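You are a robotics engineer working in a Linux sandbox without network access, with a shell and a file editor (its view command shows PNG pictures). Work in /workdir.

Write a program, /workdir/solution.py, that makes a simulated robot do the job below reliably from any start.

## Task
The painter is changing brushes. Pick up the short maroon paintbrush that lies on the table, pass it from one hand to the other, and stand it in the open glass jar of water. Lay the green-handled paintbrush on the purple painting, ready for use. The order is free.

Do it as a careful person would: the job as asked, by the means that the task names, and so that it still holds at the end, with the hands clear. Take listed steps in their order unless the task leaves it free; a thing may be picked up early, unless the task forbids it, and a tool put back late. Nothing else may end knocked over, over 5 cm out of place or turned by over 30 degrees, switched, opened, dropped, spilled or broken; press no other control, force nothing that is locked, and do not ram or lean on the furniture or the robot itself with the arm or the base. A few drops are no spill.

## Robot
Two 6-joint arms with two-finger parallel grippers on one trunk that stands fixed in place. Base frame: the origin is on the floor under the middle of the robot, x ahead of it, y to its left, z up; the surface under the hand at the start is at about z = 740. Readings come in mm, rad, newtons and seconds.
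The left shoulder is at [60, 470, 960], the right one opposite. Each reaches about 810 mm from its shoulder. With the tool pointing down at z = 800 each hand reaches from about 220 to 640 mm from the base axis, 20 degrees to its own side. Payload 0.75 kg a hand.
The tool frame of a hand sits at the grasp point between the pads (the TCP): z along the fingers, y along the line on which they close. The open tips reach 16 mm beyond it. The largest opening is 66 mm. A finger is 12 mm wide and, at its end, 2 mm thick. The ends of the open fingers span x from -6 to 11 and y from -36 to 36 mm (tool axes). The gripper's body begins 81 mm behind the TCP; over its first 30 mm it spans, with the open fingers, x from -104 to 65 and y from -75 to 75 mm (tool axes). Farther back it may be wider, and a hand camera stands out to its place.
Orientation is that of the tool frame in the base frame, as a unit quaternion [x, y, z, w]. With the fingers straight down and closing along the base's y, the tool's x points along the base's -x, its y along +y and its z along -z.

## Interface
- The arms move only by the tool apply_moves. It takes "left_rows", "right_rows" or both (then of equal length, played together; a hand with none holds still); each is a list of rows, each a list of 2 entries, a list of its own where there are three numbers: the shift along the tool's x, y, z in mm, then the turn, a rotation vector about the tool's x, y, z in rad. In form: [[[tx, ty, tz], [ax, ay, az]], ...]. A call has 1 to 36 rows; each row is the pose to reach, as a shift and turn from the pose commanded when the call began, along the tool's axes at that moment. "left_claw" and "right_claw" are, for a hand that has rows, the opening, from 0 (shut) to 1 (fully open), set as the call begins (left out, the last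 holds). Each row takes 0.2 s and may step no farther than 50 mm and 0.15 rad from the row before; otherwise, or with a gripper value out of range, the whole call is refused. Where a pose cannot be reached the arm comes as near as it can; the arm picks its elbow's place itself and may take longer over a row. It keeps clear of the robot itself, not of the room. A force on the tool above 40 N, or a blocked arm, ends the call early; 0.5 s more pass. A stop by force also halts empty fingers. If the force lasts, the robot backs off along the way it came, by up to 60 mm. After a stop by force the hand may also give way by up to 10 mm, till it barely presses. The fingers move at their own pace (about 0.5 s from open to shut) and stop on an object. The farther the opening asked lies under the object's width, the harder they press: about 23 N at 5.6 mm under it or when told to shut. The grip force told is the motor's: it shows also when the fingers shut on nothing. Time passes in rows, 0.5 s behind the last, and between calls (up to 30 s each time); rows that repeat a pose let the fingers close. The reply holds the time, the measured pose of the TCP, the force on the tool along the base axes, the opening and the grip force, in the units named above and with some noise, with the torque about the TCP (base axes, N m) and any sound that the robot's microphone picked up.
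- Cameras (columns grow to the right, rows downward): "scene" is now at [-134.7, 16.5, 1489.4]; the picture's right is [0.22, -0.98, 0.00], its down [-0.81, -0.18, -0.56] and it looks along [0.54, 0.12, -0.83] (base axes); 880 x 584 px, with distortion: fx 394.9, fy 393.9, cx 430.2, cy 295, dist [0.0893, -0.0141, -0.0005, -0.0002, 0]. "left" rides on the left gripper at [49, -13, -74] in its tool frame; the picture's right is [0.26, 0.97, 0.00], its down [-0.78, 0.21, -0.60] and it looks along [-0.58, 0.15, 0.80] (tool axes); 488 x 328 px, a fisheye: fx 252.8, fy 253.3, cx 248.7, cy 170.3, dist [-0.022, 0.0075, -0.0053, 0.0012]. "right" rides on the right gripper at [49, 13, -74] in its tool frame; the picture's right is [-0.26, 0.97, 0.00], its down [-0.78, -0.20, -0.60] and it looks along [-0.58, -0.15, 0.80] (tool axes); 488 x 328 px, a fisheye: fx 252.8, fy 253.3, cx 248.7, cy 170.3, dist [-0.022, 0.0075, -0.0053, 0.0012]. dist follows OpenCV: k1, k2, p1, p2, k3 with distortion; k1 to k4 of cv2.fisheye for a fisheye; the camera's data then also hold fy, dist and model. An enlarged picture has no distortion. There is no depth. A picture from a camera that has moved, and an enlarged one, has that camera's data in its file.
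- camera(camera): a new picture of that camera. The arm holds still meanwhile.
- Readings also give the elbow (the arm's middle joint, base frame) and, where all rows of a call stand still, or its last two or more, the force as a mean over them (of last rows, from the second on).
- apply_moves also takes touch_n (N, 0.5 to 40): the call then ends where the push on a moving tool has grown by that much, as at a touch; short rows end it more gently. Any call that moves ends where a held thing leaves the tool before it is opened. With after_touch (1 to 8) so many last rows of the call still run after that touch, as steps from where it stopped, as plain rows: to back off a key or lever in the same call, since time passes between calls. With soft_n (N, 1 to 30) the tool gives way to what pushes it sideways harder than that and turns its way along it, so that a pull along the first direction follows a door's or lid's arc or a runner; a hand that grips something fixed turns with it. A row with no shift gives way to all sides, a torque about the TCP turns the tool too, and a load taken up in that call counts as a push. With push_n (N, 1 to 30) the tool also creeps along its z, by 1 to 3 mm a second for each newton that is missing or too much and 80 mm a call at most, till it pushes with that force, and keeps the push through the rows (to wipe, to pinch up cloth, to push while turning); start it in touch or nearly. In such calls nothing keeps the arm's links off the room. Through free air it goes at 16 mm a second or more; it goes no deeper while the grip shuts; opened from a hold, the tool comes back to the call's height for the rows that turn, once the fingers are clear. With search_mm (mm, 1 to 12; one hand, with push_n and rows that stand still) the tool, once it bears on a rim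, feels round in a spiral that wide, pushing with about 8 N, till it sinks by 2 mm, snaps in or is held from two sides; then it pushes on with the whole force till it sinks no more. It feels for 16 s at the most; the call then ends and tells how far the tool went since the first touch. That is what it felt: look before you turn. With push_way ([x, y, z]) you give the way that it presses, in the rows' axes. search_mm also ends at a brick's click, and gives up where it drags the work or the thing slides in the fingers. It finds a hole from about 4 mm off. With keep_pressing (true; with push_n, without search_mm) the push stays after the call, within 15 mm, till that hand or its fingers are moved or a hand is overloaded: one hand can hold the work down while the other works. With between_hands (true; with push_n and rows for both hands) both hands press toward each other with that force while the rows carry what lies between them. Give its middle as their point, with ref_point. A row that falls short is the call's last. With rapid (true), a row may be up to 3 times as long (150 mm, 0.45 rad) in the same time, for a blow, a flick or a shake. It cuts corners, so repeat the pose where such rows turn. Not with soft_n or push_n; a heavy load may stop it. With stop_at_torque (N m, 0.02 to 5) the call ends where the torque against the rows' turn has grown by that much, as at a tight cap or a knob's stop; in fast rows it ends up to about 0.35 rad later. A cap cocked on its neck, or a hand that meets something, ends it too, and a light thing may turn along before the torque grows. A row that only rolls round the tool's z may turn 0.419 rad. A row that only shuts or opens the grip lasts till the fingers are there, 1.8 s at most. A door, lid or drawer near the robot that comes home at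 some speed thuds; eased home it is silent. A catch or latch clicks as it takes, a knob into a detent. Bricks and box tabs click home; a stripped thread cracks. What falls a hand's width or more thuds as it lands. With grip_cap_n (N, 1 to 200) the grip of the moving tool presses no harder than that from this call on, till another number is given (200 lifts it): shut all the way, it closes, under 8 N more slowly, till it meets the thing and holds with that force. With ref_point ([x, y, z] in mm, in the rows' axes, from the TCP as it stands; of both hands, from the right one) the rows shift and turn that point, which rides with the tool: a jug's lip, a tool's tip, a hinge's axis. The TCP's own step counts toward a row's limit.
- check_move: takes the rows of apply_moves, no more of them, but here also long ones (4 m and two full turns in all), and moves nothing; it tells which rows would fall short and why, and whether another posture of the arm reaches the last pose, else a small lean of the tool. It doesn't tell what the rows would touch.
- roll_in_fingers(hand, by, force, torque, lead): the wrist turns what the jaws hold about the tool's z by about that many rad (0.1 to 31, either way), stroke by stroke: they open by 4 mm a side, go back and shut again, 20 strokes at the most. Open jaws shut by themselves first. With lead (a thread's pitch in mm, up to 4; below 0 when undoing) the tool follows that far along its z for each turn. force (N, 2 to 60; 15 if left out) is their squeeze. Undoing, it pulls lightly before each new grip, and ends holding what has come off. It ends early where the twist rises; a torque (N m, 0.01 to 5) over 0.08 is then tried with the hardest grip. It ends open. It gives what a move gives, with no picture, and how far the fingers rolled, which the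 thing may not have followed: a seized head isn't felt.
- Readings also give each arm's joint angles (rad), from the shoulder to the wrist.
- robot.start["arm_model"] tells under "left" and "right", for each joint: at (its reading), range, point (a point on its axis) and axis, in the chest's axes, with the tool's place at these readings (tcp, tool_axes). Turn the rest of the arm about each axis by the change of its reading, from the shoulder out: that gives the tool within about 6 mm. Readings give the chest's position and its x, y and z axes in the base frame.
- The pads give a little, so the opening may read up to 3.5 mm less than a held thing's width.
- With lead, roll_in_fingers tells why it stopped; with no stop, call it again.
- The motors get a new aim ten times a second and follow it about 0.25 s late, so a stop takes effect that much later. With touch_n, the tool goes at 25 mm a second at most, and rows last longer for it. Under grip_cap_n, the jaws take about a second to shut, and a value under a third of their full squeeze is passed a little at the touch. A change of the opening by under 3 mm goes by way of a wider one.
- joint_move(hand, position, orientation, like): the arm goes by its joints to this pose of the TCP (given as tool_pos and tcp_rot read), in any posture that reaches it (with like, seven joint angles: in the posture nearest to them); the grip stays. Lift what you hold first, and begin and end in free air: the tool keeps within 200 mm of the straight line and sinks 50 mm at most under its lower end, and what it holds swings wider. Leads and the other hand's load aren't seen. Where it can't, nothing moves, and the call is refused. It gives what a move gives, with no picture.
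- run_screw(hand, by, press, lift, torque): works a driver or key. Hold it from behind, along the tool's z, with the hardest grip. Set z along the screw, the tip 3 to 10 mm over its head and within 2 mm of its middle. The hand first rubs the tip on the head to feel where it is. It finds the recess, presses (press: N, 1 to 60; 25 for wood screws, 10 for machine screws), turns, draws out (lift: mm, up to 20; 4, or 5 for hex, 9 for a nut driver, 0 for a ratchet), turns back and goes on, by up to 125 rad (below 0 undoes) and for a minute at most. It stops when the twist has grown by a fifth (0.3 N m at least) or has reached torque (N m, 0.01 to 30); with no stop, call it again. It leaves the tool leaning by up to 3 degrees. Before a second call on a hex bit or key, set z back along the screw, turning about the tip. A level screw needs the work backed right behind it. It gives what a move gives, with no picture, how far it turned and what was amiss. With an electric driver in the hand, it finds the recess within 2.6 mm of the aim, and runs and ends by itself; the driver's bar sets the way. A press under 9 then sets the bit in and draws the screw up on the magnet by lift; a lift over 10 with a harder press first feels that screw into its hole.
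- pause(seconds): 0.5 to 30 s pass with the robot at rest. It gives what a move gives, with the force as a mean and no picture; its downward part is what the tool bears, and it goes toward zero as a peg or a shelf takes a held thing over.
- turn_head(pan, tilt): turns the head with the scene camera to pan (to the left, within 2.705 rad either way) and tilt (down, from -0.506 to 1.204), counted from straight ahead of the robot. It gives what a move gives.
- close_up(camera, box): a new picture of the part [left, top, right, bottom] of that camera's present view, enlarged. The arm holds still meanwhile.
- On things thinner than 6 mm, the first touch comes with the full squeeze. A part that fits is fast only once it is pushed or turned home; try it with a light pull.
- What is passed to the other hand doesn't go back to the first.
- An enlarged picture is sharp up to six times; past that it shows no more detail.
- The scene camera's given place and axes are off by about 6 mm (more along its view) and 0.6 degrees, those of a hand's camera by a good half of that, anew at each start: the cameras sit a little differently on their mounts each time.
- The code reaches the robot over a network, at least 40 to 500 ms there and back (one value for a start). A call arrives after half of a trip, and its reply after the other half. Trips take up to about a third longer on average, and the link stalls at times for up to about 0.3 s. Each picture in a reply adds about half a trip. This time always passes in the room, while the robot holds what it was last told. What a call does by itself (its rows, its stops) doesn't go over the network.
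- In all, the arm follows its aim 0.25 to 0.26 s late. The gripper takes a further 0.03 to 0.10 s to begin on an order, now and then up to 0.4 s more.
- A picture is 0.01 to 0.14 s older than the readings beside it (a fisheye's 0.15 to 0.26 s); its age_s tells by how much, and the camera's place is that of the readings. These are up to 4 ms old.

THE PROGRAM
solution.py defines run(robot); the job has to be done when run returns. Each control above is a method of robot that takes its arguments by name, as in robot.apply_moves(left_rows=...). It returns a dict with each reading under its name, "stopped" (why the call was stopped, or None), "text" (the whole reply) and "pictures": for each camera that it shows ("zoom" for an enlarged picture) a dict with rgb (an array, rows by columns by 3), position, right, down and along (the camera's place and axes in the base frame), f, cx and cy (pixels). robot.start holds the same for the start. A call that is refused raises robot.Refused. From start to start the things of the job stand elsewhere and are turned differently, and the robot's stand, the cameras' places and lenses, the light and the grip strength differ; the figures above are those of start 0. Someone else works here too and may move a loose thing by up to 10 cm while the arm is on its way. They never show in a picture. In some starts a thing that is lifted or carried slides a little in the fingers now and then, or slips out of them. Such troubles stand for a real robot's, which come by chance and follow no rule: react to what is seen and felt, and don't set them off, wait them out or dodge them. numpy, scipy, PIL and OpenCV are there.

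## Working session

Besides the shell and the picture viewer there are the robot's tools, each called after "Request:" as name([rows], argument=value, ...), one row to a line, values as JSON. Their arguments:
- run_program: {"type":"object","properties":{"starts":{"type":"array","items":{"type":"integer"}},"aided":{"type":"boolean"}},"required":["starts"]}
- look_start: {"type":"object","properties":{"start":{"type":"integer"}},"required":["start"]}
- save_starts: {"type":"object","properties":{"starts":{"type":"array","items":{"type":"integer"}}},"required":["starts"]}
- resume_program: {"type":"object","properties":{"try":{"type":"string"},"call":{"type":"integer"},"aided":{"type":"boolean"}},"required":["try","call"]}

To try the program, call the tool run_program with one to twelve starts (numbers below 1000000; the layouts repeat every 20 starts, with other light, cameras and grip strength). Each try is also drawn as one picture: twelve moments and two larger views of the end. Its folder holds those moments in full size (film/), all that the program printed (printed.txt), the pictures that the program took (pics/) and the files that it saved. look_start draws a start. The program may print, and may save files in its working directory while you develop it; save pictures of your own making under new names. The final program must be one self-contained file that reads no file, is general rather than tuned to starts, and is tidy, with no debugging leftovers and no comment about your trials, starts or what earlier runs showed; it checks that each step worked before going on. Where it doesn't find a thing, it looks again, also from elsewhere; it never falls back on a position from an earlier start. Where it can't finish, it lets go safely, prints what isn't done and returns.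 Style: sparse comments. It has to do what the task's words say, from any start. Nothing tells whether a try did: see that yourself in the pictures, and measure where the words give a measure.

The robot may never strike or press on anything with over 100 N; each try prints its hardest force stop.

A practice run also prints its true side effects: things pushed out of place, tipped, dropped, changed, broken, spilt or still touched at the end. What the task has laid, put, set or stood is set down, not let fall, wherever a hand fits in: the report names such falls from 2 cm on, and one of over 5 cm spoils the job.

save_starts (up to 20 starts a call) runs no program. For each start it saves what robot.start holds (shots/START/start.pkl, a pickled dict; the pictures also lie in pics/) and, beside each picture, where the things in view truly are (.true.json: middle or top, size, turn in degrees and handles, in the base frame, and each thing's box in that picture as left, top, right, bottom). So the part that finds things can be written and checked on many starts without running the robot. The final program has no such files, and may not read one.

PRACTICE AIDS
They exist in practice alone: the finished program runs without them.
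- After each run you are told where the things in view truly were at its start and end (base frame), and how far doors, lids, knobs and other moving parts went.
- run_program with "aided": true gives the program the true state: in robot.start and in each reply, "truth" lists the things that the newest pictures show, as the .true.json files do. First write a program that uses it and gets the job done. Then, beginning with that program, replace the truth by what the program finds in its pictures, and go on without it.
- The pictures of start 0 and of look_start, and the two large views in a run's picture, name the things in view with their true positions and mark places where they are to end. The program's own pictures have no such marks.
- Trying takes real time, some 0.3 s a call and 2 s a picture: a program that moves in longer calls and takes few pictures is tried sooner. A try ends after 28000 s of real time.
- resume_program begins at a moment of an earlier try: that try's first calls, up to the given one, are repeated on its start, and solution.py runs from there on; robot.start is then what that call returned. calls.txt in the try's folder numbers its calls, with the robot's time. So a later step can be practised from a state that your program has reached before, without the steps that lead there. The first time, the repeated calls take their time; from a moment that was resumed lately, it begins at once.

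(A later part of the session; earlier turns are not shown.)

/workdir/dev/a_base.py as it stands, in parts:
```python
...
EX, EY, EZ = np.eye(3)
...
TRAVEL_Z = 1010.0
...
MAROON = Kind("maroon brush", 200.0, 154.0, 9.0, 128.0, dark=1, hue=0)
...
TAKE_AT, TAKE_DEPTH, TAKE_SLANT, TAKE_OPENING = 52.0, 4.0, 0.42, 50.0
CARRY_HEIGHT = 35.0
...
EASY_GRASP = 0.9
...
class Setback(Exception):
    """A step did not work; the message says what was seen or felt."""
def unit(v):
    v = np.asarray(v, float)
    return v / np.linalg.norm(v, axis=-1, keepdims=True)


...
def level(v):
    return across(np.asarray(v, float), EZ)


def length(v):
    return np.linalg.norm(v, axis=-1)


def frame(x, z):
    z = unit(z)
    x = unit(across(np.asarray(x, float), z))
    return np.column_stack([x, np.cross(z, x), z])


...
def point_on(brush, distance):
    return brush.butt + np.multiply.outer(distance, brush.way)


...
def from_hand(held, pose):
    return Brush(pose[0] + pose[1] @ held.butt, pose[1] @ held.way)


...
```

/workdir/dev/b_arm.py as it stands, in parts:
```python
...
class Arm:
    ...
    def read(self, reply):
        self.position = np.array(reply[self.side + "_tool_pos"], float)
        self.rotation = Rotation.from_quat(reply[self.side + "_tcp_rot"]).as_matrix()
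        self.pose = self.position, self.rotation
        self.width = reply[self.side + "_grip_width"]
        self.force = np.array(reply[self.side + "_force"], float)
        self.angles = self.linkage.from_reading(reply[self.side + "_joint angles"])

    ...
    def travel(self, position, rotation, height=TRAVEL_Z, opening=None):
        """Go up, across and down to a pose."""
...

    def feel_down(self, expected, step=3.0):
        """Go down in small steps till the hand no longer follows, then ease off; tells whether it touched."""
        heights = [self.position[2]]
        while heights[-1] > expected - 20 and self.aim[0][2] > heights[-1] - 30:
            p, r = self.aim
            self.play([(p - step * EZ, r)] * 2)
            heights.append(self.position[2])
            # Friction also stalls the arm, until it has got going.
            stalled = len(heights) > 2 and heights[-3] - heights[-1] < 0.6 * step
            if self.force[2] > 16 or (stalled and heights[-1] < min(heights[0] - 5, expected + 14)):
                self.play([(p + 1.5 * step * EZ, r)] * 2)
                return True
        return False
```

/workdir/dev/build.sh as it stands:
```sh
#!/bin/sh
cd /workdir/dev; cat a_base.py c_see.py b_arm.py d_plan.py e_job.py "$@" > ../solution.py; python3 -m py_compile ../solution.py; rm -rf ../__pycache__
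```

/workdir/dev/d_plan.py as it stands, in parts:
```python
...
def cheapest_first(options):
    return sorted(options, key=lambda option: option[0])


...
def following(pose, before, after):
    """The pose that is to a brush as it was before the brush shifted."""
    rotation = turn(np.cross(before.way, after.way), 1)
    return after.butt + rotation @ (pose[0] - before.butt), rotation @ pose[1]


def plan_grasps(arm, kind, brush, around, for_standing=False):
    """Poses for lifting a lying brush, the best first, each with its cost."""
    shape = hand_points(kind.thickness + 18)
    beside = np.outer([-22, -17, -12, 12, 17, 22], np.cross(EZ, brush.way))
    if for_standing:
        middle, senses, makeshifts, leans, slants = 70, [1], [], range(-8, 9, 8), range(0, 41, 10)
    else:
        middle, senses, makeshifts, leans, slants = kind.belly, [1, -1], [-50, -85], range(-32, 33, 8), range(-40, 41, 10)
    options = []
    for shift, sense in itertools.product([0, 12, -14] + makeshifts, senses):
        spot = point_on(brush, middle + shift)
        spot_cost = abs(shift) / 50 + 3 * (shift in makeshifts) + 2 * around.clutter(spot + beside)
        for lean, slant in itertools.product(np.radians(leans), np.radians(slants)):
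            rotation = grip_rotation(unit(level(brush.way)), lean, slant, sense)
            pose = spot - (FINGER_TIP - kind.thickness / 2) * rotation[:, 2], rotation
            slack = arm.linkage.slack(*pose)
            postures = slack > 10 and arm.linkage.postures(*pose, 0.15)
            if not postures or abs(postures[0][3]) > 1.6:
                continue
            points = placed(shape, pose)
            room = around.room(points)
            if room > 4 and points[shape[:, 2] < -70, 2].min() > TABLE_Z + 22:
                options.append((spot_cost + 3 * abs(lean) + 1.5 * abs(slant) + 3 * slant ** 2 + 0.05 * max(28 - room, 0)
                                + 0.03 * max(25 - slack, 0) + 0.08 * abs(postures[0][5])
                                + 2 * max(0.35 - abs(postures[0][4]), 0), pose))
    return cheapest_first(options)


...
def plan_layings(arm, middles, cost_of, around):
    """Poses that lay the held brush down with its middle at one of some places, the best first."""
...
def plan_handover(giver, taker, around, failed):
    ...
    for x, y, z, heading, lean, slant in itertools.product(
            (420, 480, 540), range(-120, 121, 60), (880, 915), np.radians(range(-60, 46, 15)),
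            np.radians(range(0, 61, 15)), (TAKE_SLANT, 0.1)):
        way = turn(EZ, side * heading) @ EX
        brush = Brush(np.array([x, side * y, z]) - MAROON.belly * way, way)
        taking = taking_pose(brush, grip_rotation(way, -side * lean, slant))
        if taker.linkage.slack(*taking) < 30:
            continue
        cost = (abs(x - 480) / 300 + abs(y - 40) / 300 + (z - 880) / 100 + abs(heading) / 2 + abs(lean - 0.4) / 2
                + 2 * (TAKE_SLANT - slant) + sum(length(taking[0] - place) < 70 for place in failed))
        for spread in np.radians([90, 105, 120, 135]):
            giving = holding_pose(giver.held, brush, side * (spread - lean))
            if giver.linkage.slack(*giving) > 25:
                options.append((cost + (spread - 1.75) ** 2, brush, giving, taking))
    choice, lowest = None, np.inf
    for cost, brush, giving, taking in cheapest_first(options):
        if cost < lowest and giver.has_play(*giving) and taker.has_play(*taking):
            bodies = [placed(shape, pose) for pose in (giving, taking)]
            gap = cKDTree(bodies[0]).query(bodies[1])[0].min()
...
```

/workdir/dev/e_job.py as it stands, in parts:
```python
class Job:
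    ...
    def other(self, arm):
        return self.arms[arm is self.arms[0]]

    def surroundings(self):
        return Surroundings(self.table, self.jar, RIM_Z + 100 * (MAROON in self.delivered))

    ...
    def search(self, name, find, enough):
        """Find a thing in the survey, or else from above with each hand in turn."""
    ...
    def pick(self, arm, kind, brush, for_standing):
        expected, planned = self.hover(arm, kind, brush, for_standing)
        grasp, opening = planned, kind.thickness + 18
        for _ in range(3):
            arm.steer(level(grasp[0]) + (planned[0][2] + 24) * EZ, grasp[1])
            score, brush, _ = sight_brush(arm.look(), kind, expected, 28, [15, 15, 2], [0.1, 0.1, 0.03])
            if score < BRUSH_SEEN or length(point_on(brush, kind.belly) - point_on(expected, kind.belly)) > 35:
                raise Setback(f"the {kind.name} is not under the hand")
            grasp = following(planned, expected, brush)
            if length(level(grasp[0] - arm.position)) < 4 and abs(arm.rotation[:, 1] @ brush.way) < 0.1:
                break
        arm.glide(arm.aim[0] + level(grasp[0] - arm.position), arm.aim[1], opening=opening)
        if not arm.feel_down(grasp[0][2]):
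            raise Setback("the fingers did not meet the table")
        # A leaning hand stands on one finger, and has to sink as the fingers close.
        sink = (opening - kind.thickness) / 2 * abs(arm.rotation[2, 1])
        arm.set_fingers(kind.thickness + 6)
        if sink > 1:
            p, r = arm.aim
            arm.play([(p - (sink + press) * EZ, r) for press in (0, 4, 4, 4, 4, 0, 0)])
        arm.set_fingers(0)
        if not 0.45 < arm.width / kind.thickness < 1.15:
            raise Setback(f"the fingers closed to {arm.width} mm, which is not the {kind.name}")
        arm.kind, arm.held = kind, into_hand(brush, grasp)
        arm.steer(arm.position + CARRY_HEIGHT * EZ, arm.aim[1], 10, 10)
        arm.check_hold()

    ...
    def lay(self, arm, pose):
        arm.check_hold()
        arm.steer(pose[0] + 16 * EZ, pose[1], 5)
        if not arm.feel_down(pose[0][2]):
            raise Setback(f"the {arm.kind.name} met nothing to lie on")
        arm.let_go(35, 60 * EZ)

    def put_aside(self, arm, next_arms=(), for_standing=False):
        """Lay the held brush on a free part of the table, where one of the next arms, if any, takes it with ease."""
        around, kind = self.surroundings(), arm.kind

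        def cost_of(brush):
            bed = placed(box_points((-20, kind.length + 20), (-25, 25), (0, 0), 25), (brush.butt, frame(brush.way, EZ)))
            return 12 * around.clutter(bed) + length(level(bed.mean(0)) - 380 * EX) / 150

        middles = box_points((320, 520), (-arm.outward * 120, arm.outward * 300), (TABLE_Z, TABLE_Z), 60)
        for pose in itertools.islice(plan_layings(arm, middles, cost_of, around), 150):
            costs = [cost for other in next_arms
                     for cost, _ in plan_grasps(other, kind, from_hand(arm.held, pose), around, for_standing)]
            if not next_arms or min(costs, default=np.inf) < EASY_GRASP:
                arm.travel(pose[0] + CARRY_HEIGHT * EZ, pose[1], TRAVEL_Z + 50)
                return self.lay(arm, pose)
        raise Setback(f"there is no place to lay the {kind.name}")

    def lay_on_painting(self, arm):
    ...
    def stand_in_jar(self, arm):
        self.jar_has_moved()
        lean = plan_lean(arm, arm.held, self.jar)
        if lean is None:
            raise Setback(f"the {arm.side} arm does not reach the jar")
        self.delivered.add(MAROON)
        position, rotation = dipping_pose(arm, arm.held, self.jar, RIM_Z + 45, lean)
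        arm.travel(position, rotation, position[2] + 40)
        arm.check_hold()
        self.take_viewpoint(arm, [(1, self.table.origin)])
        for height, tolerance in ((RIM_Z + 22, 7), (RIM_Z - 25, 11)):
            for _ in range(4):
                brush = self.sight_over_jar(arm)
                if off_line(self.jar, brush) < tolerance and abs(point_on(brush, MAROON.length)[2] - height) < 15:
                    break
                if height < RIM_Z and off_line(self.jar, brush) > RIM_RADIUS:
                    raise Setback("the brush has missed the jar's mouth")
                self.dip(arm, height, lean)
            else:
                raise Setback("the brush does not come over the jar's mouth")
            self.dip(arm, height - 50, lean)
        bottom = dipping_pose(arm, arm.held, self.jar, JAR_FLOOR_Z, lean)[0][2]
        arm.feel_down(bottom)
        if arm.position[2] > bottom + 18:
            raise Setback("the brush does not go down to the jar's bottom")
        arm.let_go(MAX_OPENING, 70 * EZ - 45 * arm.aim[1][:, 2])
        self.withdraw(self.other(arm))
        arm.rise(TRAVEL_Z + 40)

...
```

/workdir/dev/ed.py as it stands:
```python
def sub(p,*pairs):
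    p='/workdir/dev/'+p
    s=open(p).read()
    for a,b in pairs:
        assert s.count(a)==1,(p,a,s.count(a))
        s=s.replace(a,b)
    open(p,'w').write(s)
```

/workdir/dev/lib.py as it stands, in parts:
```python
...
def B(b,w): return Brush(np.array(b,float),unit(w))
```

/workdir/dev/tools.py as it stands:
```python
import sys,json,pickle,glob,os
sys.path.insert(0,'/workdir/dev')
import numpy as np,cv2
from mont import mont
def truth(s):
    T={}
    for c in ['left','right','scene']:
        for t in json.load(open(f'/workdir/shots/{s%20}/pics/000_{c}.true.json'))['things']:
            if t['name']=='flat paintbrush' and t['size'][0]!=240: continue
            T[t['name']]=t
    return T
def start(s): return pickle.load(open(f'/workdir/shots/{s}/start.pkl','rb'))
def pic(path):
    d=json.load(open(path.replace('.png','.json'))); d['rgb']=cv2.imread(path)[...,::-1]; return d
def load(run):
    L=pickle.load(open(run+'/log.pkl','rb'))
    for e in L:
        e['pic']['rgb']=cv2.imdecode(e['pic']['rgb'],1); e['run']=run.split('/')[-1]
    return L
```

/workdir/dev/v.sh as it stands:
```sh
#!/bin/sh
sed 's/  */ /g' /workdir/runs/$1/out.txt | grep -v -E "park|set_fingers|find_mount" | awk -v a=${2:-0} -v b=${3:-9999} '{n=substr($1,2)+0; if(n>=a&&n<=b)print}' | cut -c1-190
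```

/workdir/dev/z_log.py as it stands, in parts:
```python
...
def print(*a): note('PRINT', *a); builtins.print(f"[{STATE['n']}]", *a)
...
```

```bash
cd /workdir; dev/v.sh 013_start11 66 152 | grep -v -E "steer|travel"; echo; dev/v.sh 013_start11 175 215 | grep -E "hold|handover|plan_gr"; dev/v.sh 013_start11 255 264; echo; dev/v.sh 013_start8 195 264 | grep -v -E "green_lies"; dev/v.sh 013_start13 95 110
```

```text
[71 99s] Arm.feel_down left at [497.2 211.9 761.9] lag [-4.2 1. -7.4] w 12.5 F [-6.1 2.7 2.7] q [0. 1. 1.] True 
[75 105s] Arm.let_go left at [492.1 215.7 801.4] lag [ -9.3 4.8 -27.9] w 34.5 F [ 1.4 -0.7 -8.3] q [0. 1.2 1. ] 
[75 105s] > Job.survey
[84 116s] find_jar -> (0.38 [498. -29. 842.]) 3.6s
[84 116s] > Job.green_lies_on_painting
[84 116s] find_painting -> (0.71 P([508. 228. 744.],[ 0. 100. 0.])) 0.2s
[84 116s] find_lying g -> (0.57 B([497.7 352.3 747. ],[ -1.3 -100. 0. ])) 7.8s
[84 116s] Job.green_lies_on_painting -> True 8.0s
[84 116s] > Job.fetch m
[84 116s] find_lying m -> (0.84 B([ 527. -211.8 744.5],[100. 1.7 -0. ])) 0.9s
[84 116s] plan_lean -> 0.00 0.0s
[84 116s] plan_lean -> 0.00 0.0s
[84 116s] plan_grasps m -> () 0.0s
[84 116s] plan_grasps m -> ((1.21 ([ 637.1 -209.9 755.3] x[-94. -1.6 -34.2]z[ 34.2 0.6 -94. ]))) 0.1s
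[84 116s] plan_grasps m -> ((1.21 ([ 637.1 -209.9 755.3] x[-94. -1.6 -34.2]z[ 34.2 0.6 -94. ]))) 0.1s
[87 136s] find_jar pic14 -> (0.41 [498. -29. 842.]) 0.2s
[88 136s] find_lying pic15 m -> (0.79 B([ 552. -229.2 748.1],[99.5 10.2 -1.3])) 0.5s
[88 136s] find_jar pic15 -> (0.18 [497. -56. 842.]) 0.1s
[88 136s] plan_grasps m -> ((1.93 ([ 659.6 -218.2 756.5] x[-86.1 -8.8 -50. ]z[ 49.7 5.1 -86.6]))) 0.1s
[97 148s] sight_brush pic16 m -> (0.44 B([ 547.1 -227.5 747.6],[99.3 11.3 -1.9]) S(118,[154.])) 0.1s
[104 155s] sight_brush pic17 m -> (0.51 B([ 548.9 -226.2 747.1],[99.4 11. -2.1]) S(134,[154.])) 0.1s
[111 162s] sight_brush pic18 m -> (0.48 B([ 548. -226.7 747.5],[99.4 10.8 -1.8]) S(122,[154.])) 0.1s
[125 177s] Arm.feel_down right at [ 655.1 -215.2 759.2] lag [ -3.8 -1.6 -10. ] w 27.0 F [-7.1 -2.5 4.4] q [-0.3 0.7 0.5] True 
[132 185s] sight_brush pic19 m -> (0.32 B([ 545.6 -226.8 777.5],[99.5 9.5 -2.9]) S(112,[])) 0.2s
[132 185s] Arm.check_hold right at [ 653.9 -216.2 788.7] lag [-10.3 -5.3 -40.1] w 7.2 F [ 1.3 0.6 -9. ] q [-0.2 0.8 0.5] B([ 98. -0. -46.8],[-85.9 0. 51.1])
[132 185s] > Job.hand_over right
[133 185s] find_jar pic20 -> (0.40 [498. -29. 842.]) 0.2s
[133 185s] > Job.put_aside right (right)
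[133 185s] plan_grasps m -> ((0.87 ([380.4 6. 755.8] x[85.3 49.2 17.4]z[ 15. 8.7 -98.5]))) 0.1s
[138 204s] > Job.lay right ([377. 4.1 754.4] x[-74.4 -43. -51.1]z[ 44.3 25.6 -85.9])
[139 204s] sight_brush pic21 m -> (0.32 B([284.7 -52. 762.6],[86.8 49.4 5.9]) S(113,[])) 0.1s
[139 204s] Arm.check_hold right at [376.8 0.8 784.1] lag [-0.2 -3.3 -5.3] w 7.0 F [-1.9 -2.3 5. ] q [-0.6 0.5 1. ] B([ 98. -0. -46.8],[-85.9 0. 51.1])
[147 213s] Arm.feel_down right at [377.1 3.2 759.1] lag [-0.2 -4.1 -9.1] w 7.0 F [-1.5 -5.4 2.1] q [-0.6 0.5 1. ] True 
[151 219s] Arm.let_go right at [371.5 -0.1 797.5] lag [ -5.8 -7.4 -30.7] w 35.5 F [ 0. 0.5 -9.3] q [-0.5 0.6 0.9] 
[151 219s] PRINT Setback: the grip left no room for the other hand, so the brush was laid down anew
[151 219s] > Job.recover

[210 307s] Arm.check_hold left at [383.1 -9.3 801.2] lag [ -3.1 7.3 -26. ] w 7.5 F [-0.1 0.5 -4. ] q [0.2 1.4 1.7] B([-111.6 0. -11.9],[97.9 -0. 20.5])
[211 307s] plan_handover -> (([470.7 76.6 920.6] x[ 93.6 -33.6 10.2]z[-24.6 -83.7 -48.9]) ([411.5 96.6 917.6] x[ 64.7 -70.6 28.8]z[ 67.6 35.5 -64.6])) 3.5s
[259 393s] > Job.survey
[263 394s] find_jar -> (0.38 [498. -29. 842.]) 3.5s
[263 394s] > Job.green_lies_on_painting
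[263 394s] find_painting -> (0.68 P([508. 228. 744.],[ 0. 100. 0.])) 0.2s
[263 394s] find_lying g -> (0.57 B([497.6 352.1 747. ],[ -1.1 -100. 0. ])) 7.3s
[263 394s] Job.green_lies_on_painting -> True 7.5s
[263 394s] > Job.fetch m
[263 394s] find_lying m -> (0.87 B([362.2 150. 744.5],[ 78.2 -62.3 -0. ])) 0.9s
[263 394s] plan_lean -> 0.00 0.0s
[263 394s] plan_grasps m -> () 0.0s
[263 394s] plan_grasps m -> () 0.1s
[263 394s] PRINT Setback: the maroon brush lies out of reach
[263 394s] > Job.recover

[197 307s] find_jar -> (0.46 [488. -4. 842.]) 3.7s
[197 307s] find_painting -> (0.82 P([610. 240. 744.],[-5.2 99.9 0. ])) 0.3s
[197 307s] find_lying g -> (0.72 B([671.1 356.6 747. ],[-32.5 -94.6 0. ])) 7.2s
[197 307s] > Job.fetch m
[197 307s] find_lying m -> (0.83 B([ 316.9 -105.9 744.5],[99.3 11.5 0. ])) 0.9s
[197 307s] plan_lean -> 0.00 0.0s
[197 307s] plan_grasps m -> () 0.0s
[197 307s] plan_grasps m -> ((6.13 ([359. -96.3 755. ] x[99.3 11.5 0. ]z[ 4.7 -40.4 -91.4]))) 0.1s
[197 307s] plan_grasps m -> ((6.13 ([359. -96.3 755. ] x[99.3 11.5 0. ]z[ 4.7 -40.4 -91.4]))) 0.1s
[200 330s] Arm.travel left at [394.6 4.9 900.5] lag [-1.6 1.5 -6.5] w 65.9 F [ 3.8 -5.5 5.3] q [-0. 1.6 2.1] 
[201 330s] find_jar pic36 -> (0.14 [541. -73. 842.]) 0.2s
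[202 330s] find_lying pic37 m -> (0.84 B([ 296.9 -111.8 749. ],[99.1 13.2 -3.5])) 0.5s
[202 330s] find_jar pic37 -> (0.19 [472. -4. 842.]) 0.1s
[202 330s] plan_grasps m -> ((3.20 ([405.4 -93. 754.9] x[91.3 26.2 31.2]z[ 38.9 -33.4 -85.8]))) 0.1s
[210 343s] Arm.steer left at [406.5 -94.7 779.4] lag [-3.1 3.1 -9.2] w 40.0 F [-11.8 21.4 3.7] q [0.3 0.7 1.7] 
[211 343s] sight_brush pic38 m -> (0.81 B([ 303.5 -107.5 742.6],[98.4 17.8 0.8]) S(217,[ 0. 154.])) 0.1s
[217 350s] Arm.steer left at [410.2 -83.4 777.4] lag [ -4.2 10. -35.9] w 40.0 F [-1.3 1.4 -6.8] q [0.4 0.8 1.6] 
[218 350s] sight_brush pic39 m -> (0.85 B([ 295.6 -112.4 735.3],[97.8 20.3 5.1]) S(211,[ 0. 154.])) 0.1s
[220 353s] Arm.steer left at [402.1 -86.6 778. ] lag [ -3.6 9.4 -36.8] w 40.0 F [ 11.9 -25. -9.1] q [0.4 0.8 1.5] 
[221 353s] sight_brush pic40 m -> (0.87 B([ 305.8 -105.9 742.2],[98.3 18.1 0.1]) S(215,[ 0. 154.])) 0.1s
[241 375s] Arm.feel_down left at [414.3 -87.5 759.5] lag [ -2.2 3.6 -11.8] w 27.2 F [-0.9 1.2 4.3] q [0.5 0.7 1.5] True 
[244 380s] PRINT Setback: the fingers closed to 0.0 mm, which is not the maroon brush
[244 380s] > Job.recover
[255 401s] > Job.survey
[259 403s] find_jar -> (0.46 [488. -4. 842.]) 3.7s
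[259 403s] find_painting -> (0.82 P([610. 240. 744.],[-5.2 99.9 0. ])) 0.2s
[259 403s] find_lying g -> (0.72 B([671.1 356.6 747. ],[-32.5 -94.6 0. ])) 6.5s
[259 403s] > Job.fetch m
[259 403s] find_lying m -> (0.50 B([ 319.1 -136.9 744.5],[100. -2.2 0. ])) 3.1s
[259 403s] plan_lean -> 0.00 0.0s
[259 403s] plan_grasps m -> () 0.0s
[259 403s] plan_grasps m -> ((7.41 ([ 358.3 -132. 753.7] x[94.4 16. 29. ]z[ 33.1 -50.5 -79.7]))) 0.0s
[259 403s] plan_grasps m -> ((7.41 ([ 358.3 -132. 753.7] x[94.4 16. 29. ]z[ 33.1 -50.5 -79.7]))) 0.0s
[262 428s] Arm.travel left at [382.3 -4.4 899.2] lag [-0.8 1.7 -7.8] w 65.9 F [ 3.2 -5.3 4.8] q [-0. 1.6 2. ] 
[263 428s] find_jar pic44 -> (0.14 [528. -86. 842.]) 0.2s
[264 428s] find_lying pic45 m -> (0.61 B([ 295.3 -152.2 735.6],[99.6 6.9 6.4])) 2.7s
[264 428s] find_jar pic45 -> (0.12 [461. -2. 842.]) 0.1s
[264 428s] plan_grasps m -> () 0.0s
[264 428s] plan_grasps m -> () 0.0s
[264 428s] PRINT Setback: the maroon brush has shifted out of the left hand's reach
[264 428s] > Job.recover
[99 160s] Arm.feel_down right at [ 268.9 -434.1 755.9] lag [-4.1 -1. -5.8] w 27.0 F [ 4.5 1.2 -13.2] q [-0. 0.4 -0.7] True 
[103 166s] Arm.steer right at [ 265.1 -434.8 789.9] lag [-7.9 -1.7 -6.8] w 7.4 F [ -1.1 1.1 -12.4] q [-0. 0.5 -0.7] 
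[104 166s] sight_brush pic17 m -> (0.66 B([ 349.6 -336.7 764.7],[-64.7 -75.9 7.3]) S(272,[154.])) 0.2s
[104 166s] Arm.check_hold right at [ 265.1 -434.8 789.9] lag [-7.9 -1.7 -6.8] w 7.4 F [ -1.1 1.1 -12.4] q [-0. 0.5 -0.7] B([-128. -0. 8.1],[100. 0. 2.6])
[104 166s] > Job.hand_over right
[105 166s] find_jar pic18 -> (0.46 [ 301. -261. 842.]) 0.2s
[105 166s] plan_handover -> (([482.6 -10.8 883. ] x[97.2 23.4 0.7]z[-22.4 94. -25.9]) ([404.8 -19.2 883.5] x[85.5 33.8 39.4]z[ 45.5 -12.3 -88.2])) 1.3s
[109 184s] PRINT FAULT drop
[110 186s] TEXT apply_moves ['heard: thud']
```

```bash
cd /workdir; cat > /tmp/lat.py <<'E'
import os,re,sys
exec(open('/workdir/dev/lib.py').read())
num=lambda s:np.array(s.split(),float)
rows=[]
for r in sorted(sum((glob.glob('runs/'+a+'*') for a in sys.argv[1:]),[])):
    if not os.path.exists(r+'/out.txt'): continue
    plan=None
    for l in open(r+'/out.txt'):
        m=re.search(r'plan_grasps (.) -> \(\(([\d.]+) \(\[(.*?)\] x\[(.*?)\]z\[(.*?)\]',l)
        if m: plan=(num(m[3]),frame(num(m[4]),num(m[5]))); k=m[1]; looks=0
        m=re.search(r'(sight_brush|find_lying) pic\d+ . -> \([\d.]+ B\(\[(.*?)\],\[(.*?)\]',l)
        if m:
            b=B(num(m[2]),num(m[3]))
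            if m[1]=='find_lying': exp=b
            else: looks+=1
        m=re.search(r'feel_down \w+ at \[(.*?)\].* w ([\d.]+)',l)
        if m and float(m[2])>20 and plan:
            g=following(plan,exp,b); e=level(num(m[1])-g[0])@np.cross(EZ,b.way)
            rows.append([r[5:],k,round(float(np.degrees(np.arcsin(abs(plan[1][2,1]))))),round(float(e),1),looks,'ok'])
        if 'which is not' in l: rows[-1][-1]='MISS'
a=np.array([x[2:5] for x in rows],float)
print(len(a),'abs err pct',np.percentile(np.abs(a[:,1]),[50,80,95,100]),'looks',np.bincount(a[:,2].astype(int)))
for x in rows:
    if x[2]>12 or abs(x[3])>5 or x[-1]!='ok': print(*x,end=' | ')
E
python3 /tmp/lat.py 009 01
```

```text
133 abs err pct [1.4 3.3 5.4 9. ] looks [ 0 36 80 17]
010_start43 g 24 0.4 2 ok | 010_start48 m 16 3.4 3 ok | 010_start49 g 0 6.4 2 ok | 010_start51 m 0 -6.2 2 ok | 010_start53 g 8 -2.9 2 MISS | 010_start53 g 8 -5.4 2 ok | 010_start56 g 24 3.1 3 ok | 011_start10 g 0 -5.4 2 ok | 011_start17 g 16 0.3 2 ok | 011_start17 m 0 -9.0 2 ok | 011_start8 m 16 4.9 2 ok | 012_start16 g 24 0.0 3 ok | 012_start17 g 16 0.6 2 ok | 012_start17 m 0 -6.9 2 ok | 012_start8 m 16 4.3 2 ok | 012_start8 m 24 -5.7 2 MISS | 012_start8 m 24 -3.2 2 ok | 013_start19 g 16 1.1 2 ok | 013_start19 m 24 0.5 2 ok | 013_start3 g 24 1.0 2 ok | 013_start8 m 16 3.6 2 ok | 013_start8 m 24 -5.9 3 MISS | 
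```

```bash
cd /workdir; python3 - <<'E'
exec(open('/workdir/dev/ed.py').read())
sub('b_arm.py',('''    def feel_down(self, expected, step=3.0):
        """Go down in small steps till the hand no longer follows, then ease off; tells whether it touched."""
        heights = [self.position[2]]
        while heights[-1] > expected - 20 and self.aim[0][2] > heights[-1] - 30:
            p, r = self.aim
''','''    def feel_down(self, place, step=3.0):
        """Step down to about a place till the hand no longer follows, then ease off; tells whether it touched."""
        heights, expected, sideways = [self.position[2]], place[2], unit(level(self.rotation[:, 1]))
        while heights[-1] > expected - 20 and self.aim[0][2] > heights[-1] - 30:
            p, r = self.aim
            drift = (self.position - place) @ sideways
            if heights[-1] > expected + 12 and abs(drift) > 1.5:
                p = p - np.clip(0.7 * drift, -step, step) * sideways
'''))
sub('e_job.py',("arm.feel_down(grasp[0][2])","arm.feel_down(grasp[0])"),("arm.feel_down(pose[0][2])","arm.feel_down(pose[0])"),
("arm.feel_down(bottom)","arm.feel_down(level(arm.position) + bottom * EZ)"),
('''        around, kind = self.surroundings(), arm.kind
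''','''        around, kind = self.surroundings(), arm.kind
        handy = 380 * EX + sum(80 * other.outward for other in next_arms) * EY
'''),("length(level(bed.mean(0)) - 380 * EX)","length(level(bed.mean(0)) - handy)"),
('''        for pose in itertools.islice(plan_layings(arm, middles, cost_of, around), 150):
            costs = [cost for other in next_arms
                     for cost, _ in plan_grasps(other, kind, from_hand(arm.held, pose), around, for_standing)]
            if not next_arms or min(costs, default=np.inf) < EASY_GRASP:
                arm.travel(pose[0] + CARRY_HEIGHT * EZ, pose[1], TRAVEL_Z + 50)
                return self.lay(arm, pose)
        raise Setback(f"there is no place to lay the {kind.name}")
''','''        options = []
        for pose in itertools.islice(plan_layings(arm, middles, cost_of, around), 200):
            costs = [cost for other in next_arms
                     for cost, _ in plan_grasps(other, kind, from_hand(arm.held, pose), around, for_standing)]
            if costs or not next_arms:
                options.append((min(costs, default=0), pose))
                if options[-1][0] < EASY_GRASP:
                    break
        if not options:
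            raise Setback(f"there is no place to lay the {kind.name}")
        pose = cheapest_first(options)[0][1]
        arm.travel(pose[0] + CARRY_HEIGHT * EZ, pose[1], TRAVEL_Z + 50)
        self.lay(arm, pose)
'''))
sub('d_plan.py',('''        cost = (abs(x - 480) / 300 + abs(y - 40) / 300 + (z - 880) / 100 + abs(heading) / 2 + abs(lean - 0.4) / 2
                + 2 * (TAKE_SLANT - slant) + sum(length(taking[0] - place) < 70 for place in failed))
''','''        # Once passed, a brush that falls must be within the taker's reach.
        too_far = max(length(level(point_on(brush, MAROON.belly) - taker.linkage.shoulder)) - 620, 0)
        cost = (abs(x - 480) / 300 + abs(y - 40) / 300 + (z - 880) / 100 + too_far / 80
                + abs(heading) / 2 + abs(lean - 0.4) / 2 + 2 * (TAKE_SLANT - slant)
                + sum(length(taking[0] - place) < 70 for place in failed))
'''))
E
dev/build.sh z_log.py
```

```text
(no output)
```

Request:
run_program(starts=[1003,2011,3010,4012,5014,6015,7017,8016,9013,10008,11019,12005])

```text
start 1003: the program ran to its end; ended at 308 s after 203 calls; force stops 0; side effects: none; picture: runs/014_start1003/film.png
truly, at the start (base frame, mm): short maroon paintbrush middle [441.0, -150.0, 744.0], turned 147.0 degrees; brush jar top [301.0, -56.0, 744.0], turned 94.0 degrees; flat paintbrush middle [241.0, 309.0, 747.0], turned -89.0 degrees; painted canvas panel middle [510.0, 230.0, 742.0], turned 180.0 degrees; glass jar middle [301.0, -56.0, 791.0], turned 94.0 degrees; sky blue paint pot middle [540.0, 469.0, 751.0], turned 116.0 degrees; mauve paint pot middle [582.0, 468.0, 751.0], turned 5.0 degrees; black paint pot middle [541.0, 511.0, 751.0], turned 5.0 degrees; pink paint pot middle [624.0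, 467.0, 751.0], turned -32.0 degrees; grey paint pot middle [583.0, 510.0, 751.0], turned -32.0 degrees; red paint pot middle [625.0, 509.0, 751.0], turned -69.0 degrees; paint palette middle [646.0, 488.0, 748.0], turned 179.0 degrees; ice blue paint pot middle [666.0, 466.0, 751.0], turned 116.0 degrees; coral paint pot middle [667.0, 508.0, 751.0], turned 5.0 degrees; violet paint pot middle [708.0, 465.0, 751.0], turned 42.0 degrees; lid middle [700.0, -150.0, 747.0], turned 180.0 degrees
truly, at the end (base frame, mm): short maroon paintbrush middle [282.0, -55.0, 841.0], turned -2.0 degrees; brush jar top [301.0, -56.0, 744.0], turned 94.0 degrees; flat paintbrush middle [509.0, 220.0, 751.0], turned -78.0 degrees; painted canvas panel middle [510.0, 230.0, 742.0], turned 180.0 degrees; sky blue paint pot middle [540.0, 469.0, 751.0], turned 116.0 degrees; black paint pot middle [541.0, 511.0, 751.0], turned 5.0 degrees; mauve paint pot middle [582.0, 468.0, 751.0], turned 5.0 degrees; grey paint pot middle [583.0, 510.0, 751.0], turned -32.0 degrees
[203] Done: the green brush is lying on the painting.
[203] Done: the maroon brush is standing in the jar.

start 2011: the program ran to its end; ended at 503 s after 291 calls; force stops 0; side effects: none; picture: runs/014_start2011/film.png
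truly, at the start (base frame, mm): short maroon paintbrush middle [650.0, -217.0, 744.0], turned 2.0 degrees; flat paintbrush middle [312.0, 223.0, 747.0], turned -94.0 degrees; painted canvas panel middle [510.0, 230.0, 742.0], turned -180.0 degrees; glass jar middle [513.0, -31.0, 791.0], turned 4.0 degrees
truly, at the end (base frame, mm): short maroon paintbrush middle [530.0, -40.0, 841.0], turned 155.0 degrees; brush jar top [513.0, -31.0, 744.0], turned 4.0 degrees; flat paintbrush middle [520.0, 246.0, 751.0], turned -87.0 degrees; painted canvas panel middle [514.0, 231.0, 742.0], turned -180.0 degrees; sky blue paint pot middle [540.0, 469.0, 751.0], turned 116.0 degrees; black paint pot middle [541.0, 511.0, 751.0], turned 5.0 degrees; mauve paint pot middle [582.0, 468.0, 751.0], turned 5.0 degrees; grey paint pot middle [583.0, 510.0, 751.0], turned -32.0 degrees
[145] Setback: the grip left no room for the other hand, so the brush was laid down anew
[291] Done: the green brush is lying on the painting.
[291] Done: the maroon brush is standing in the jar.

start 3010: the program ran to its end; ended at 343 s after 215 calls; force stops 0; side effects: none; picture: runs/014_start3010/film.png
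truly, at the start (base frame, mm): short maroon paintbrush middle [463.0, -203.0, 744.0], turned 151.0 degrees; brush jar top [346.0, -67.0, 744.0], turned -11.0 degrees; flat paintbrush middle [282.0, 503.0, 747.0], turned 96.0 degrees; painted canvas panel middle [510.0, 230.0, 742.0], turned 180.0 degrees; glass jar middle [346.0, -67.0, 791.0], turned -11.0 degrees; sky blue paint pot middle [540.0, 469.0, 751.0], turned 116.0 degrees; black paint pot middle [541.0, 511.0, 751.0], turned 5.0 degrees; mauve paint pot middle [582.0, 468.0, 751.0], turned 5.0 degrees; grey paint pot middle [583.0, 510.0, 751.0], turned -32.0 degrees; pink paint pot middle [624.0, 467.0, 751.0], turned -32.0 degrees; red paint pot middle [625.0, 509.0, 751.0], turned -69.0 degrees; paint palette middle [646.0, 488.0, 748.0], turned 179.0 degrees; ice blue paint pot middle [666.0, 466.0, 751.0], turned 116.0 degrees; coral paint pot middle [667.0, 508.0, 751.0], turned 5.0 degrees; violet paint pot middle [708.0, 465.0, 751.0], turned 42.0 degrees; cream paint pot middle [709.0, 507.0, 751.0], turned 5.0 degrees
truly, at the end (base frame, mm): short maroon paintbrush middle [326.0, -65.0, 842.0], turned -6.0 degrees; brush jar top [346.0, -67.0, 744.0], turned -11.0 degrees; flat paintbrush middle [500.0, 228.0, 751.0], turned 93.0 degrees; painted canvas panel middle [514.0, 229.0, 742.0], turned 180.0 degrees; sky blue paint pot middle [540.0, 469.0, 751.0], turned 116.0 degrees; black paint pot middle [541.0, 511.0, 751.0], turned 5.0 degrees; mauve paint pot middle [582.0, 468.0, 751.0], turned 5.0 degrees; grey paint pot middle [583.0, 510.0, 751.0], turned -32.0 degrees
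[215] Done: the green brush is lying on the painting.
[215] Done: the maroon brush is standing in the jar.

start 4012: the program ran to its end; ended at 334 s after 209 calls; force stops 0; side effects: none; picture: runs/014_start4012/film.png
truly, at the start (base frame, mm): short maroon paintbrush middle [474.0, -141.0, 744.0], turned 162.0 degrees; flat paintbrush middle [315.0, 265.0, 747.0], turned -93.0 degrees; painted canvas panel middle [510.0, 230.0, 742.0], turned 180.0 degrees; glass jar middle [529.0, -43.0, 791.0], turned -75.0 degrees; lid middle [700.0, -150.0, 747.0], turned 180.0 degrees
truly, at the end (base frame, mm): short maroon paintbrush middle [513.0, -32.0, 841.0], turned -29.0 degrees; flat paintbrush middle [525.0, 241.0, 751.0], turned -88.0 degrees; painted canvas panel middle [515.0, 230.0, 742.0], turned 180.0 degrees; sky blue paint pot middle [540.0, 469.0, 751.0], turned 116.0 degrees; black paint pot middle [541.0, 511.0, 751.0], turned 5.0 degrees; mauve paint pot middle [582.0, 468.0, 751.0], turned 5.0 degrees; grey paint pot middle [583.0, 510.0, 751.0], turned -32.0 degrees
[209] Done: the green brush is lying on the painting.
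[209] Done: the maroon brush is standing in the jar.

start 5014: the program ran to its end; ended at 345 s after 223 calls; force stops 0; side effects: none; picture: runs/014_start5014/film.png
truly, at the start (base frame, mm): short maroon paintbrush middle [386.0, -158.0, 744.0], turned -155.0 degrees; brush jar top [348.0, -6.0, 744.0], turned 90.0 degrees; flat paintbrush middle [322.0, 263.0, 747.0], turned -80.0 degrees; painted canvas panel middle [510.0, 230.0, 742.0], turned 180.0 degrees; glass jar middle [348.0, -6.0, 791.0], turned 90.0 degrees; sky blue paint pot middle [540.0, 469.0, 751.0], turned 116.0 degrees; mauve paint pot middle [582.0, 468.0, 751.0], turned 5.0 degrees; black paint pot middle [541.0, 511.0, 751.0], turned 5.0 degrees; pink paint pot middle [624.0, 467.0, 751.0], turned -32.0 degrees; grey paint pot middle [583.0, 510.0, 751.0], turned -32.0 degrees; paint palette middle [646.0, 488.0, 748.0], turned 179.0 degrees; ice blue paint pot middle [666.0, 466.0, 751.0], turned 116.0 degrees; red paint pot middle [625.0, 509.0, 751.0], turned -69.0 degrees; lid middle [700.0, -150.0, 747.0], turned 180.0 degrees; coral paint pot middle [667.0, 508.0, 751.0], turned 5.0 degrees; violet paint pot middle [708.0, 465.0, 751.0], turned 42.0 degrees
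truly, at the end (base frame, mm): short maroon paintbrush middle [330.0, 1.0, 840.0], turned -17.0 degrees; brush jar top [348.0, -6.0, 744.0], turned 90.0 degrees; flat paintbrush middle [510.0, 233.0, 751.0], turned -69.0 degrees; painted canvas panel middle [519.0, 232.0, 742.0], turned 180.0 degrees; sky blue paint pot middle [540.0, 469.0, 751.0], turned 116.0 degrees; black paint pot middle [541.0, 511.0, 751.0], turned 5.0 degrees; mauve paint pot middle [582.0, 468.0, 751.0], turned 5.0 degrees; grey paint pot middle [583.0, 510.0, 751.0], turned -32.0 degrees
[223] Done: the green brush is lying on the painting.
[223] Done: the maroon brush is standing in the jar.

start 6015: the program ran to its end; ended at 334 s after 205 calls; force stops 0; side effects: none; picture: runs/014_start6015/film.png
truly, at the start (base frame, mm): short maroon paintbrush middle [358.0, -129.0, 744.0], turned -161.0 degrees; brush jar top [520.0, -51.0, 744.0], turned -164.0 degrees; flat paintbrush middle [287.0, 280.0, 747.0], turned -112.0 degrees; painted canvas panel middle [510.0, 230.0, 742.0], turned -180.0 degrees; sky blue paint pot middle [540.0, 469.0, 751.0], turned 116.0 degrees; mauve paint pot middle [582.0, 468.0, 751.0], turned 5.0 degrees; black paint pot middle [541.0, 511.0, 751.0], turned 5.0 degrees; glass jar middle [520.0, -51.0, 791.0], turned -164.0 degrees; grey paint pot middle [583.0, 510.0, 751.0], turned -32.0 degrees; pink paint pot middle [624.0, 467.0, 751.0], turned -32.0 degrees; red paint pot middle [625.0, 509.0, 751.0], turned -69.0 degrees; paint palette middle [646.0, 488.0, 748.0], turned 179.0 degrees; ice blue paint pot middle [666.0, 467.0, 751.0], turned 116.0 degrees; coral paint pot middle [667.0, 509.0, 751.0], turned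 5.0 degrees; violet paint pot middle [708.0, 466.0, 751.0], turned 42.0 degrees; cream paint pot middle [709.0, 508.0, 751.0], turned 5.0 degrees
truly, at the end (base frame, mm): short maroon paintbrush middle [503.0, -41.0, 842.0], turned -28.0 degrees; flat paintbrush middle [506.0, 231.0, 751.0], turned -119.0 degrees; painted canvas panel middle [507.0, 231.0, 742.0], turned 180.0 degrees; sky blue paint pot middle [540.0, 469.0, 751.0], turned 116.0 degrees; black paint pot middle [541.0, 511.0, 751.0], turned 5.0 degrees; mauve paint pot middle [582.0, 468.0, 751.0], turned 5.0 degrees; grey paint pot middle [583.0, 510.0, 751.0], turned -32.0 degrees
[205] Done: the green brush is lying on the painting.
[205] Done: the maroon brush is standing in the jar.

start 7017: the program ran to its end; ended at 394 s after 212 calls; force stops 0; side effects: none; picture: runs/014_start7017/film.png
truly, at the start (base frame, mm): short maroon paintbrush middle [310.0, -122.0, 744.0], turned 147.0 degrees; brush jar top [463.0, -41.0, 744.0], turned -93.0 degrees; flat paintbrush middle [256.0, 373.0, 747.0], turned 105.0 degrees; painted canvas panel middle [460.0, 230.0, 742.0], turned 180.0 degrees; sky blue paint pot middle [490.0, 469.0, 751.0], turned 116.0 degrees; glass jar middle [463.0, -41.0, 791.0], turned -93.0 degrees; black paint pot middle [491.0, 511.0, 751.0], turned 5.0 degrees; mauve paint pot middle [532.0, 468.0, 751.0], turned 5.0 degrees; grey paint pot middle [533.0, 510.0, 751.0], turned -32.0 degrees; pink paint pot middle [574.0, 467.0, 751.0], turned -32.0 degrees; red paint pot middle [575.0, 509.0, 751.0], turned -69.0 degrees; paint palette middle [596.0, 488.0, 748.0], turned 179.0 degrees; ice blue paint pot middle [616.0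, 466.0, 751.0], turned 116.0 degrees; coral paint pot middle [617.0, 508.0, 751.0], turned 5.0 degrees; violet paint pot middle [658.0, 465.0, 751.0], turned 42.0 degrees; cream paint pot middle [659.0, 507.0, 751.0], turned 5.0 degrees
truly, at the end (base frame, mm): short maroon paintbrush middle [480.0, -52.0, 841.0], turned 143.0 degrees; brush jar top [463.0, -41.0, 744.0], turned -93.0 degrees; flat paintbrush middle [453.0, 218.0, 751.0], turned 109.0 degrees; painted canvas panel middle [460.0, 230.0, 742.0], turned 180.0 degrees; sky blue paint pot middle [490.0, 469.0, 751.0], turned 116.0 degrees; black paint pot middle [491.0, 511.0, 751.0], turned 5.0 degrees; mauve paint pot middle [532.0, 468.0, 751.0], turned 5.0 degrees; grey paint pot middle [533.0, 510.0, 751.0], turned -32.0 degrees; paint rag middle [467.0, 679.0, 749.0], its own corners [[536.0, 772.0, 743.0], [401.0, 778.0, 755.0], [401.0, 583.0, 754.0], [539.0, 584.0, 750.0]], 63% lying open; pink paint pot middle [574.0, 467.0, 751.0], turned -32.0 degrees; red paint pot middle [575.0, 509.0, 751.0], turned -69.0 degrees; paint palette middle [596.0, 488.0, 748.0], turned 179.0 degrees
[212] Done: the green brush is lying on the painting.
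[212] Done: the maroon brush is standing in the jar.

start 8016: the program ran to its end; ended at 317 s after 201 calls; force stops 0; side effects: none; picture: runs/014_start8016/film.png
truly, at the start (base frame, mm): short maroon paintbrush middle [449.0, -168.0, 744.0], turned -10.0 degrees; brush jar top [349.0, -68.0, 744.0], turned 130.0 degrees; flat paintbrush middle [230.0, 290.0, 747.0], turned -70.0 degrees; painted canvas panel middle [460.0, 280.0, 742.0], turned 180.0 degrees; glass jar middle [349.0, -68.0, 791.0], turned 130.0 degrees; lid middle [650.0, -100.0, 747.0], turned 180.0 degrees; sky blue paint pot middle [490.0, 519.0, 751.0], turned 116.0 degrees; mauve paint pot middle [532.0, 518.0, 751.0], turned 5.0 degrees; pink paint pot middle [574.0, 517.0, 751.0], turned -32.0 degrees; black paint pot middle [491.0, 561.0, 751.0], turned 5.0 degrees; grey paint pot middle [533.0, 560.0, 751.0], turned -32.0 degrees
truly, at the end (base frame, mm): short maroon paintbrush middle [368.0, -73.0, 842.0], turned 164.0 degrees; brush jar top [349.0, -68.0, 744.0], turned 130.0 degrees; flat paintbrush middle [465.0, 279.0, 751.0], turned -74.0 degrees; painted canvas panel middle [460.0, 280.0, 742.0], turned 180.0 degrees; sky blue paint pot middle [490.0, 519.0, 751.0], turned 116.0 degrees; black paint pot middle [491.0, 561.0, 751.0], turned 5.0 degrees; mauve paint pot middle [532.0, 518.0, 751.0], turned 5.0 degrees; grey paint pot middle [533.0, 560.0, 751.0], turned -32.0 degrees; pink paint pot middle [574.0, 517.0, 751.0], turned -32.0 degrees; red paint pot middle [575.0, 559.0, 751.0], turned -69.0 degrees
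[201] Done: the green brush is lying on the painting.
[201] Done: the maroon brush is standing in the jar.

start 9013: the program ran to its end; ended at 309 s after 212 calls; force stops 0; side effects: none; picture: runs/014_start9013/film.png
truly, at the start (base frame, mm): short maroon paintbrush middle [289.0, -414.0, 744.0], turned -130.0 degrees; brush jar top [305.0, -266.0, 744.0], turned -116.0 degrees; flat paintbrush middle [613.0, 241.0, 747.0], turned 29.0 degrees; painted canvas panel middle [523.0, -127.0, 742.0], turned 135.0 degrees; glass jar middle [305.0, -266.0, 791.0], turned -116.0 degrees; sky blue paint pot middle [714.0, 21.0, 751.0], turned 71.0 degrees; lid middle [389.0, -530.0, 747.0], turned 135.0 degrees; black paint pot middle [744.0, 50.0, 751.0], turned -40.0 degrees; mauve paint pot middle [743.0, -10.0, 751.0], turned -40.0 degrees; grey paint pot middle [773.0, 19.0, 751.0], turned -77.0 degrees; pink paint pot middle [772.0, -40.0, 751.0], turned -77.0 degrees; red paint pot middle [802.0, -11.0, 751.0], turned -114.0 degrees
truly, at the end (base frame, mm): short maroon paintbrush middle [304.0, -246.0, 841.0], turned -84.0 degrees; flat paintbrush middle [462.0, -57.0, 751.0], turned -121.0 degrees; painted canvas panel middle [517.0, -122.0, 742.0], turned 135.0 degrees; lid middle [389.0, -530.0, 747.0], turned 135.0 degrees; glass jar middle [305.0, -266.0, 791.0], turned -116.0 degrees; flat paintbrush middle [298.0, -790.0, 864.0], turned 159.0 degrees; round paintbrush middle [322.0, -774.0, 834.0], turned 109.0 degrees; flat paintbrush middle [370.0, -791.0, 853.0], turned -1.0 degrees; flat paintbrush middle [344.0, -778.0, 832.0], turned 56.0 degrees; tablet middle [677.0, 647.0, 1034.0], turned 137.0 degrees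; flat paintbrush middle [303.0, -810.0, 827.0], turned 174.0 degrees; long maroon paintbrush middle [302.0, -840.0, 880.0], turned -143.0 degrees; flat paintbrush middle [360.0, -804.0, 827.0], turned -29.0 degrees; flat paintbrush middle [309.0, -820.0, 823.0], turned -162.0 degrees; round paintbrush middle [352.0, -828.0, 835.0], turned -38.0 degrees
[212] Done: the green brush is lying on the painting.
[212] Done: the maroon brush is standing in the jar.

start 10008: the program ran to its end; ended at 320 s after 239 calls; force stops 0; side effects: none; picture: runs/014_start10008/film.png
truly, at the start (base frame, mm): short maroon paintbrush middle [659.0, -323.0, 744.0], turned -77.0 degrees; brush jar top [476.0, -8.0, 744.0], turned -141.0 degrees; flat paintbrush middle [365.0, 238.0, 747.0], turned -81.0 degrees; painted canvas panel middle [610.0, 230.0, 742.0], turned 180.0 degrees; glass jar middle [476.0, -8.0, 791.0], turned -141.0 degrees; sky blue paint pot middle [640.0, 469.0, 751.0], turned 116.0 degrees
truly, at the end (base frame, mm): short maroon paintbrush middle [496.0, -6.0, 841.0], turned -172.0 degrees; brush jar top [476.0, -8.0, 744.0], turned -141.0 degrees; flat paintbrush middle [597.0, 246.0, 750.0], turned -123.0 degrees; painted canvas panel middle [613.0, 228.0, 742.0], turned -180.0 degrees
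[239] Done: the green brush is lying on the painting.
[239] Done: the maroon brush is standing in the jar.

start 11019: the program ran to its end; ended at 378 s after 215 calls; force stops 0; side effects: none; picture: runs/014_start11019/film.png
truly, at the start (base frame, mm): short maroon paintbrush middle [444.0, -95.0, 744.0], turned 169.0 degrees; brush jar top [495.0, -3.0, 744.0], turned -90.0 degrees; flat paintbrush middle [248.0, 336.0, 747.0], turned -86.0 degrees; painted canvas panel middle [510.0, 230.0, 742.0], turned 180.0 degrees; glass jar middle [495.0, -3.0, 791.0], turned -90.0 degrees; sky blue paint pot middle [540.0, 469.0, 751.0], turned 116.0 degrees; black paint pot middle [541.0, 511.0, 751.0], turned 5.0 degrees; mauve paint pot middle [582.0, 468.0, 751.0], turned 5.0 degrees; grey paint pot middle [583.0, 510.0, 751.0], turned -32.0 degrees; pink paint pot middle [624.0, 467.0, 751.0], turned -32.0 degrees; red paint pot middle [625.0, 509.0, 751.0], turned -69.0 degrees; paint palette middle [646.0, 488.0, 748.0], turned 179.0 degrees; ice blue paint pot middle [666.0, 466.0, 751.0], turned 116.0 degrees; lid middle [700.0, -150.0, 747.0], turned 180.0 degrees; coral paint pot middle [667.0, 508.0, 751.0], turned 5.0 degrees; violet paint pot middle [708.0, 465.0, 751.0], turned 42.0 degrees
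truly, at the end (base frame, mm): short maroon paintbrush middle [493.0, 16.0, 842.0], turned -92.0 degrees; brush jar top [495.0, -3.0, 744.0], turned -90.0 degrees; flat paintbrush middle [510.0, 215.0, 751.0], turned -91.0 degrees; painted canvas panel middle [510.0, 230.0, 742.0], turned 180.0 degrees; sky blue paint pot middle [540.0, 469.0, 751.0], turned 116.0 degrees; black paint pot middle [541.0, 511.0, 751.0], turned 5.0 degrees; mauve paint pot middle [582.0, 468.0, 751.0], turned 5.0 degrees; grey paint pot middle [583.0, 510.0, 751.0], turned -32.0 degrees
[215] Done: the green brush is lying on the painting.
[215] Done: the maroon brush is standing in the jar.

start 12005: the program ran to its end; ended at 314 s after 213 calls; force stops 0; side effects: none; picture: runs/014_start12005/film.png
truly, at the start (base frame, mm): short maroon paintbrush middle [539.0, -219.0, 744.0], turned -139.0 degrees; brush jar top [475.0, -25.0, 744.0], turned 128.0 degrees; flat paintbrush middle [360.0, 458.0, 747.0], turned -14.0 degrees; painted canvas panel middle [510.0, 230.0, 742.0], turned -180.0 degrees; sky blue paint pot middle [540.0, 469.0, 751.0], turned 116.0 degrees; mauve paint pot middle [582.0, 468.0, 751.0], turned 5.0 degrees; black paint pot middle [541.0, 511.0, 751.0], turned 5.0 degrees; grey paint pot middle [583.0, 510.0, 751.0], turned -32.0 degrees; pink paint pot middle [624.0, 467.0, 751.0], turned -32.0 degrees; red paint pot middle [625.0, 509.0, 751.0], turned -69.0 degrees; paint palette middle [646.0, 488.0, 748.0], turned 179.0 degrees; ice blue paint pot middle [666.0, 467.0, 751.0], turned 116.0 degrees; coral paint pot middle [667.0, 509.0, 751.0], turned 5.0 degrees; glass jar middle [475.0, -25.0, 791.0], turned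 128.0 degrees; violet paint pot middle [708.0, 466.0, 751.0], turned 42.0 degrees; cream paint pot middle [709.0, 508.0, 751.0], turned 5.0 degrees
truly, at the end (base frame, mm): short maroon paintbrush middle [457.0, -17.0, 841.0], turned -32.0 degrees; brush jar top [475.0, -25.0, 744.0], turned 128.0 degrees; flat paintbrush middle [519.0, 212.0, 751.0], turned -40.0 degrees; painted canvas panel middle [506.0, 226.0, 742.0], turned 180.0 degrees; sky blue paint pot middle [540.0, 469.0, 751.0], turned 116.0 degrees; black paint pot middle [541.0, 511.0, 751.0], turned 5.0 degrees; mauve paint pot middle [582.0, 468.0, 751.0], turned 5.0 degrees; grey paint pot middle [583.0, 510.0, 751.0], turned -32.0 degrees
truly, parts that move: studio lamp switch turns from -10 (shut) to 10 (open) degrees: -10 at the start, -10 to -10 on the way, -10 at the end
[213] Done: the green brush is lying on the painting.
[213] Done: the maroon brush is standing in the jar.
```

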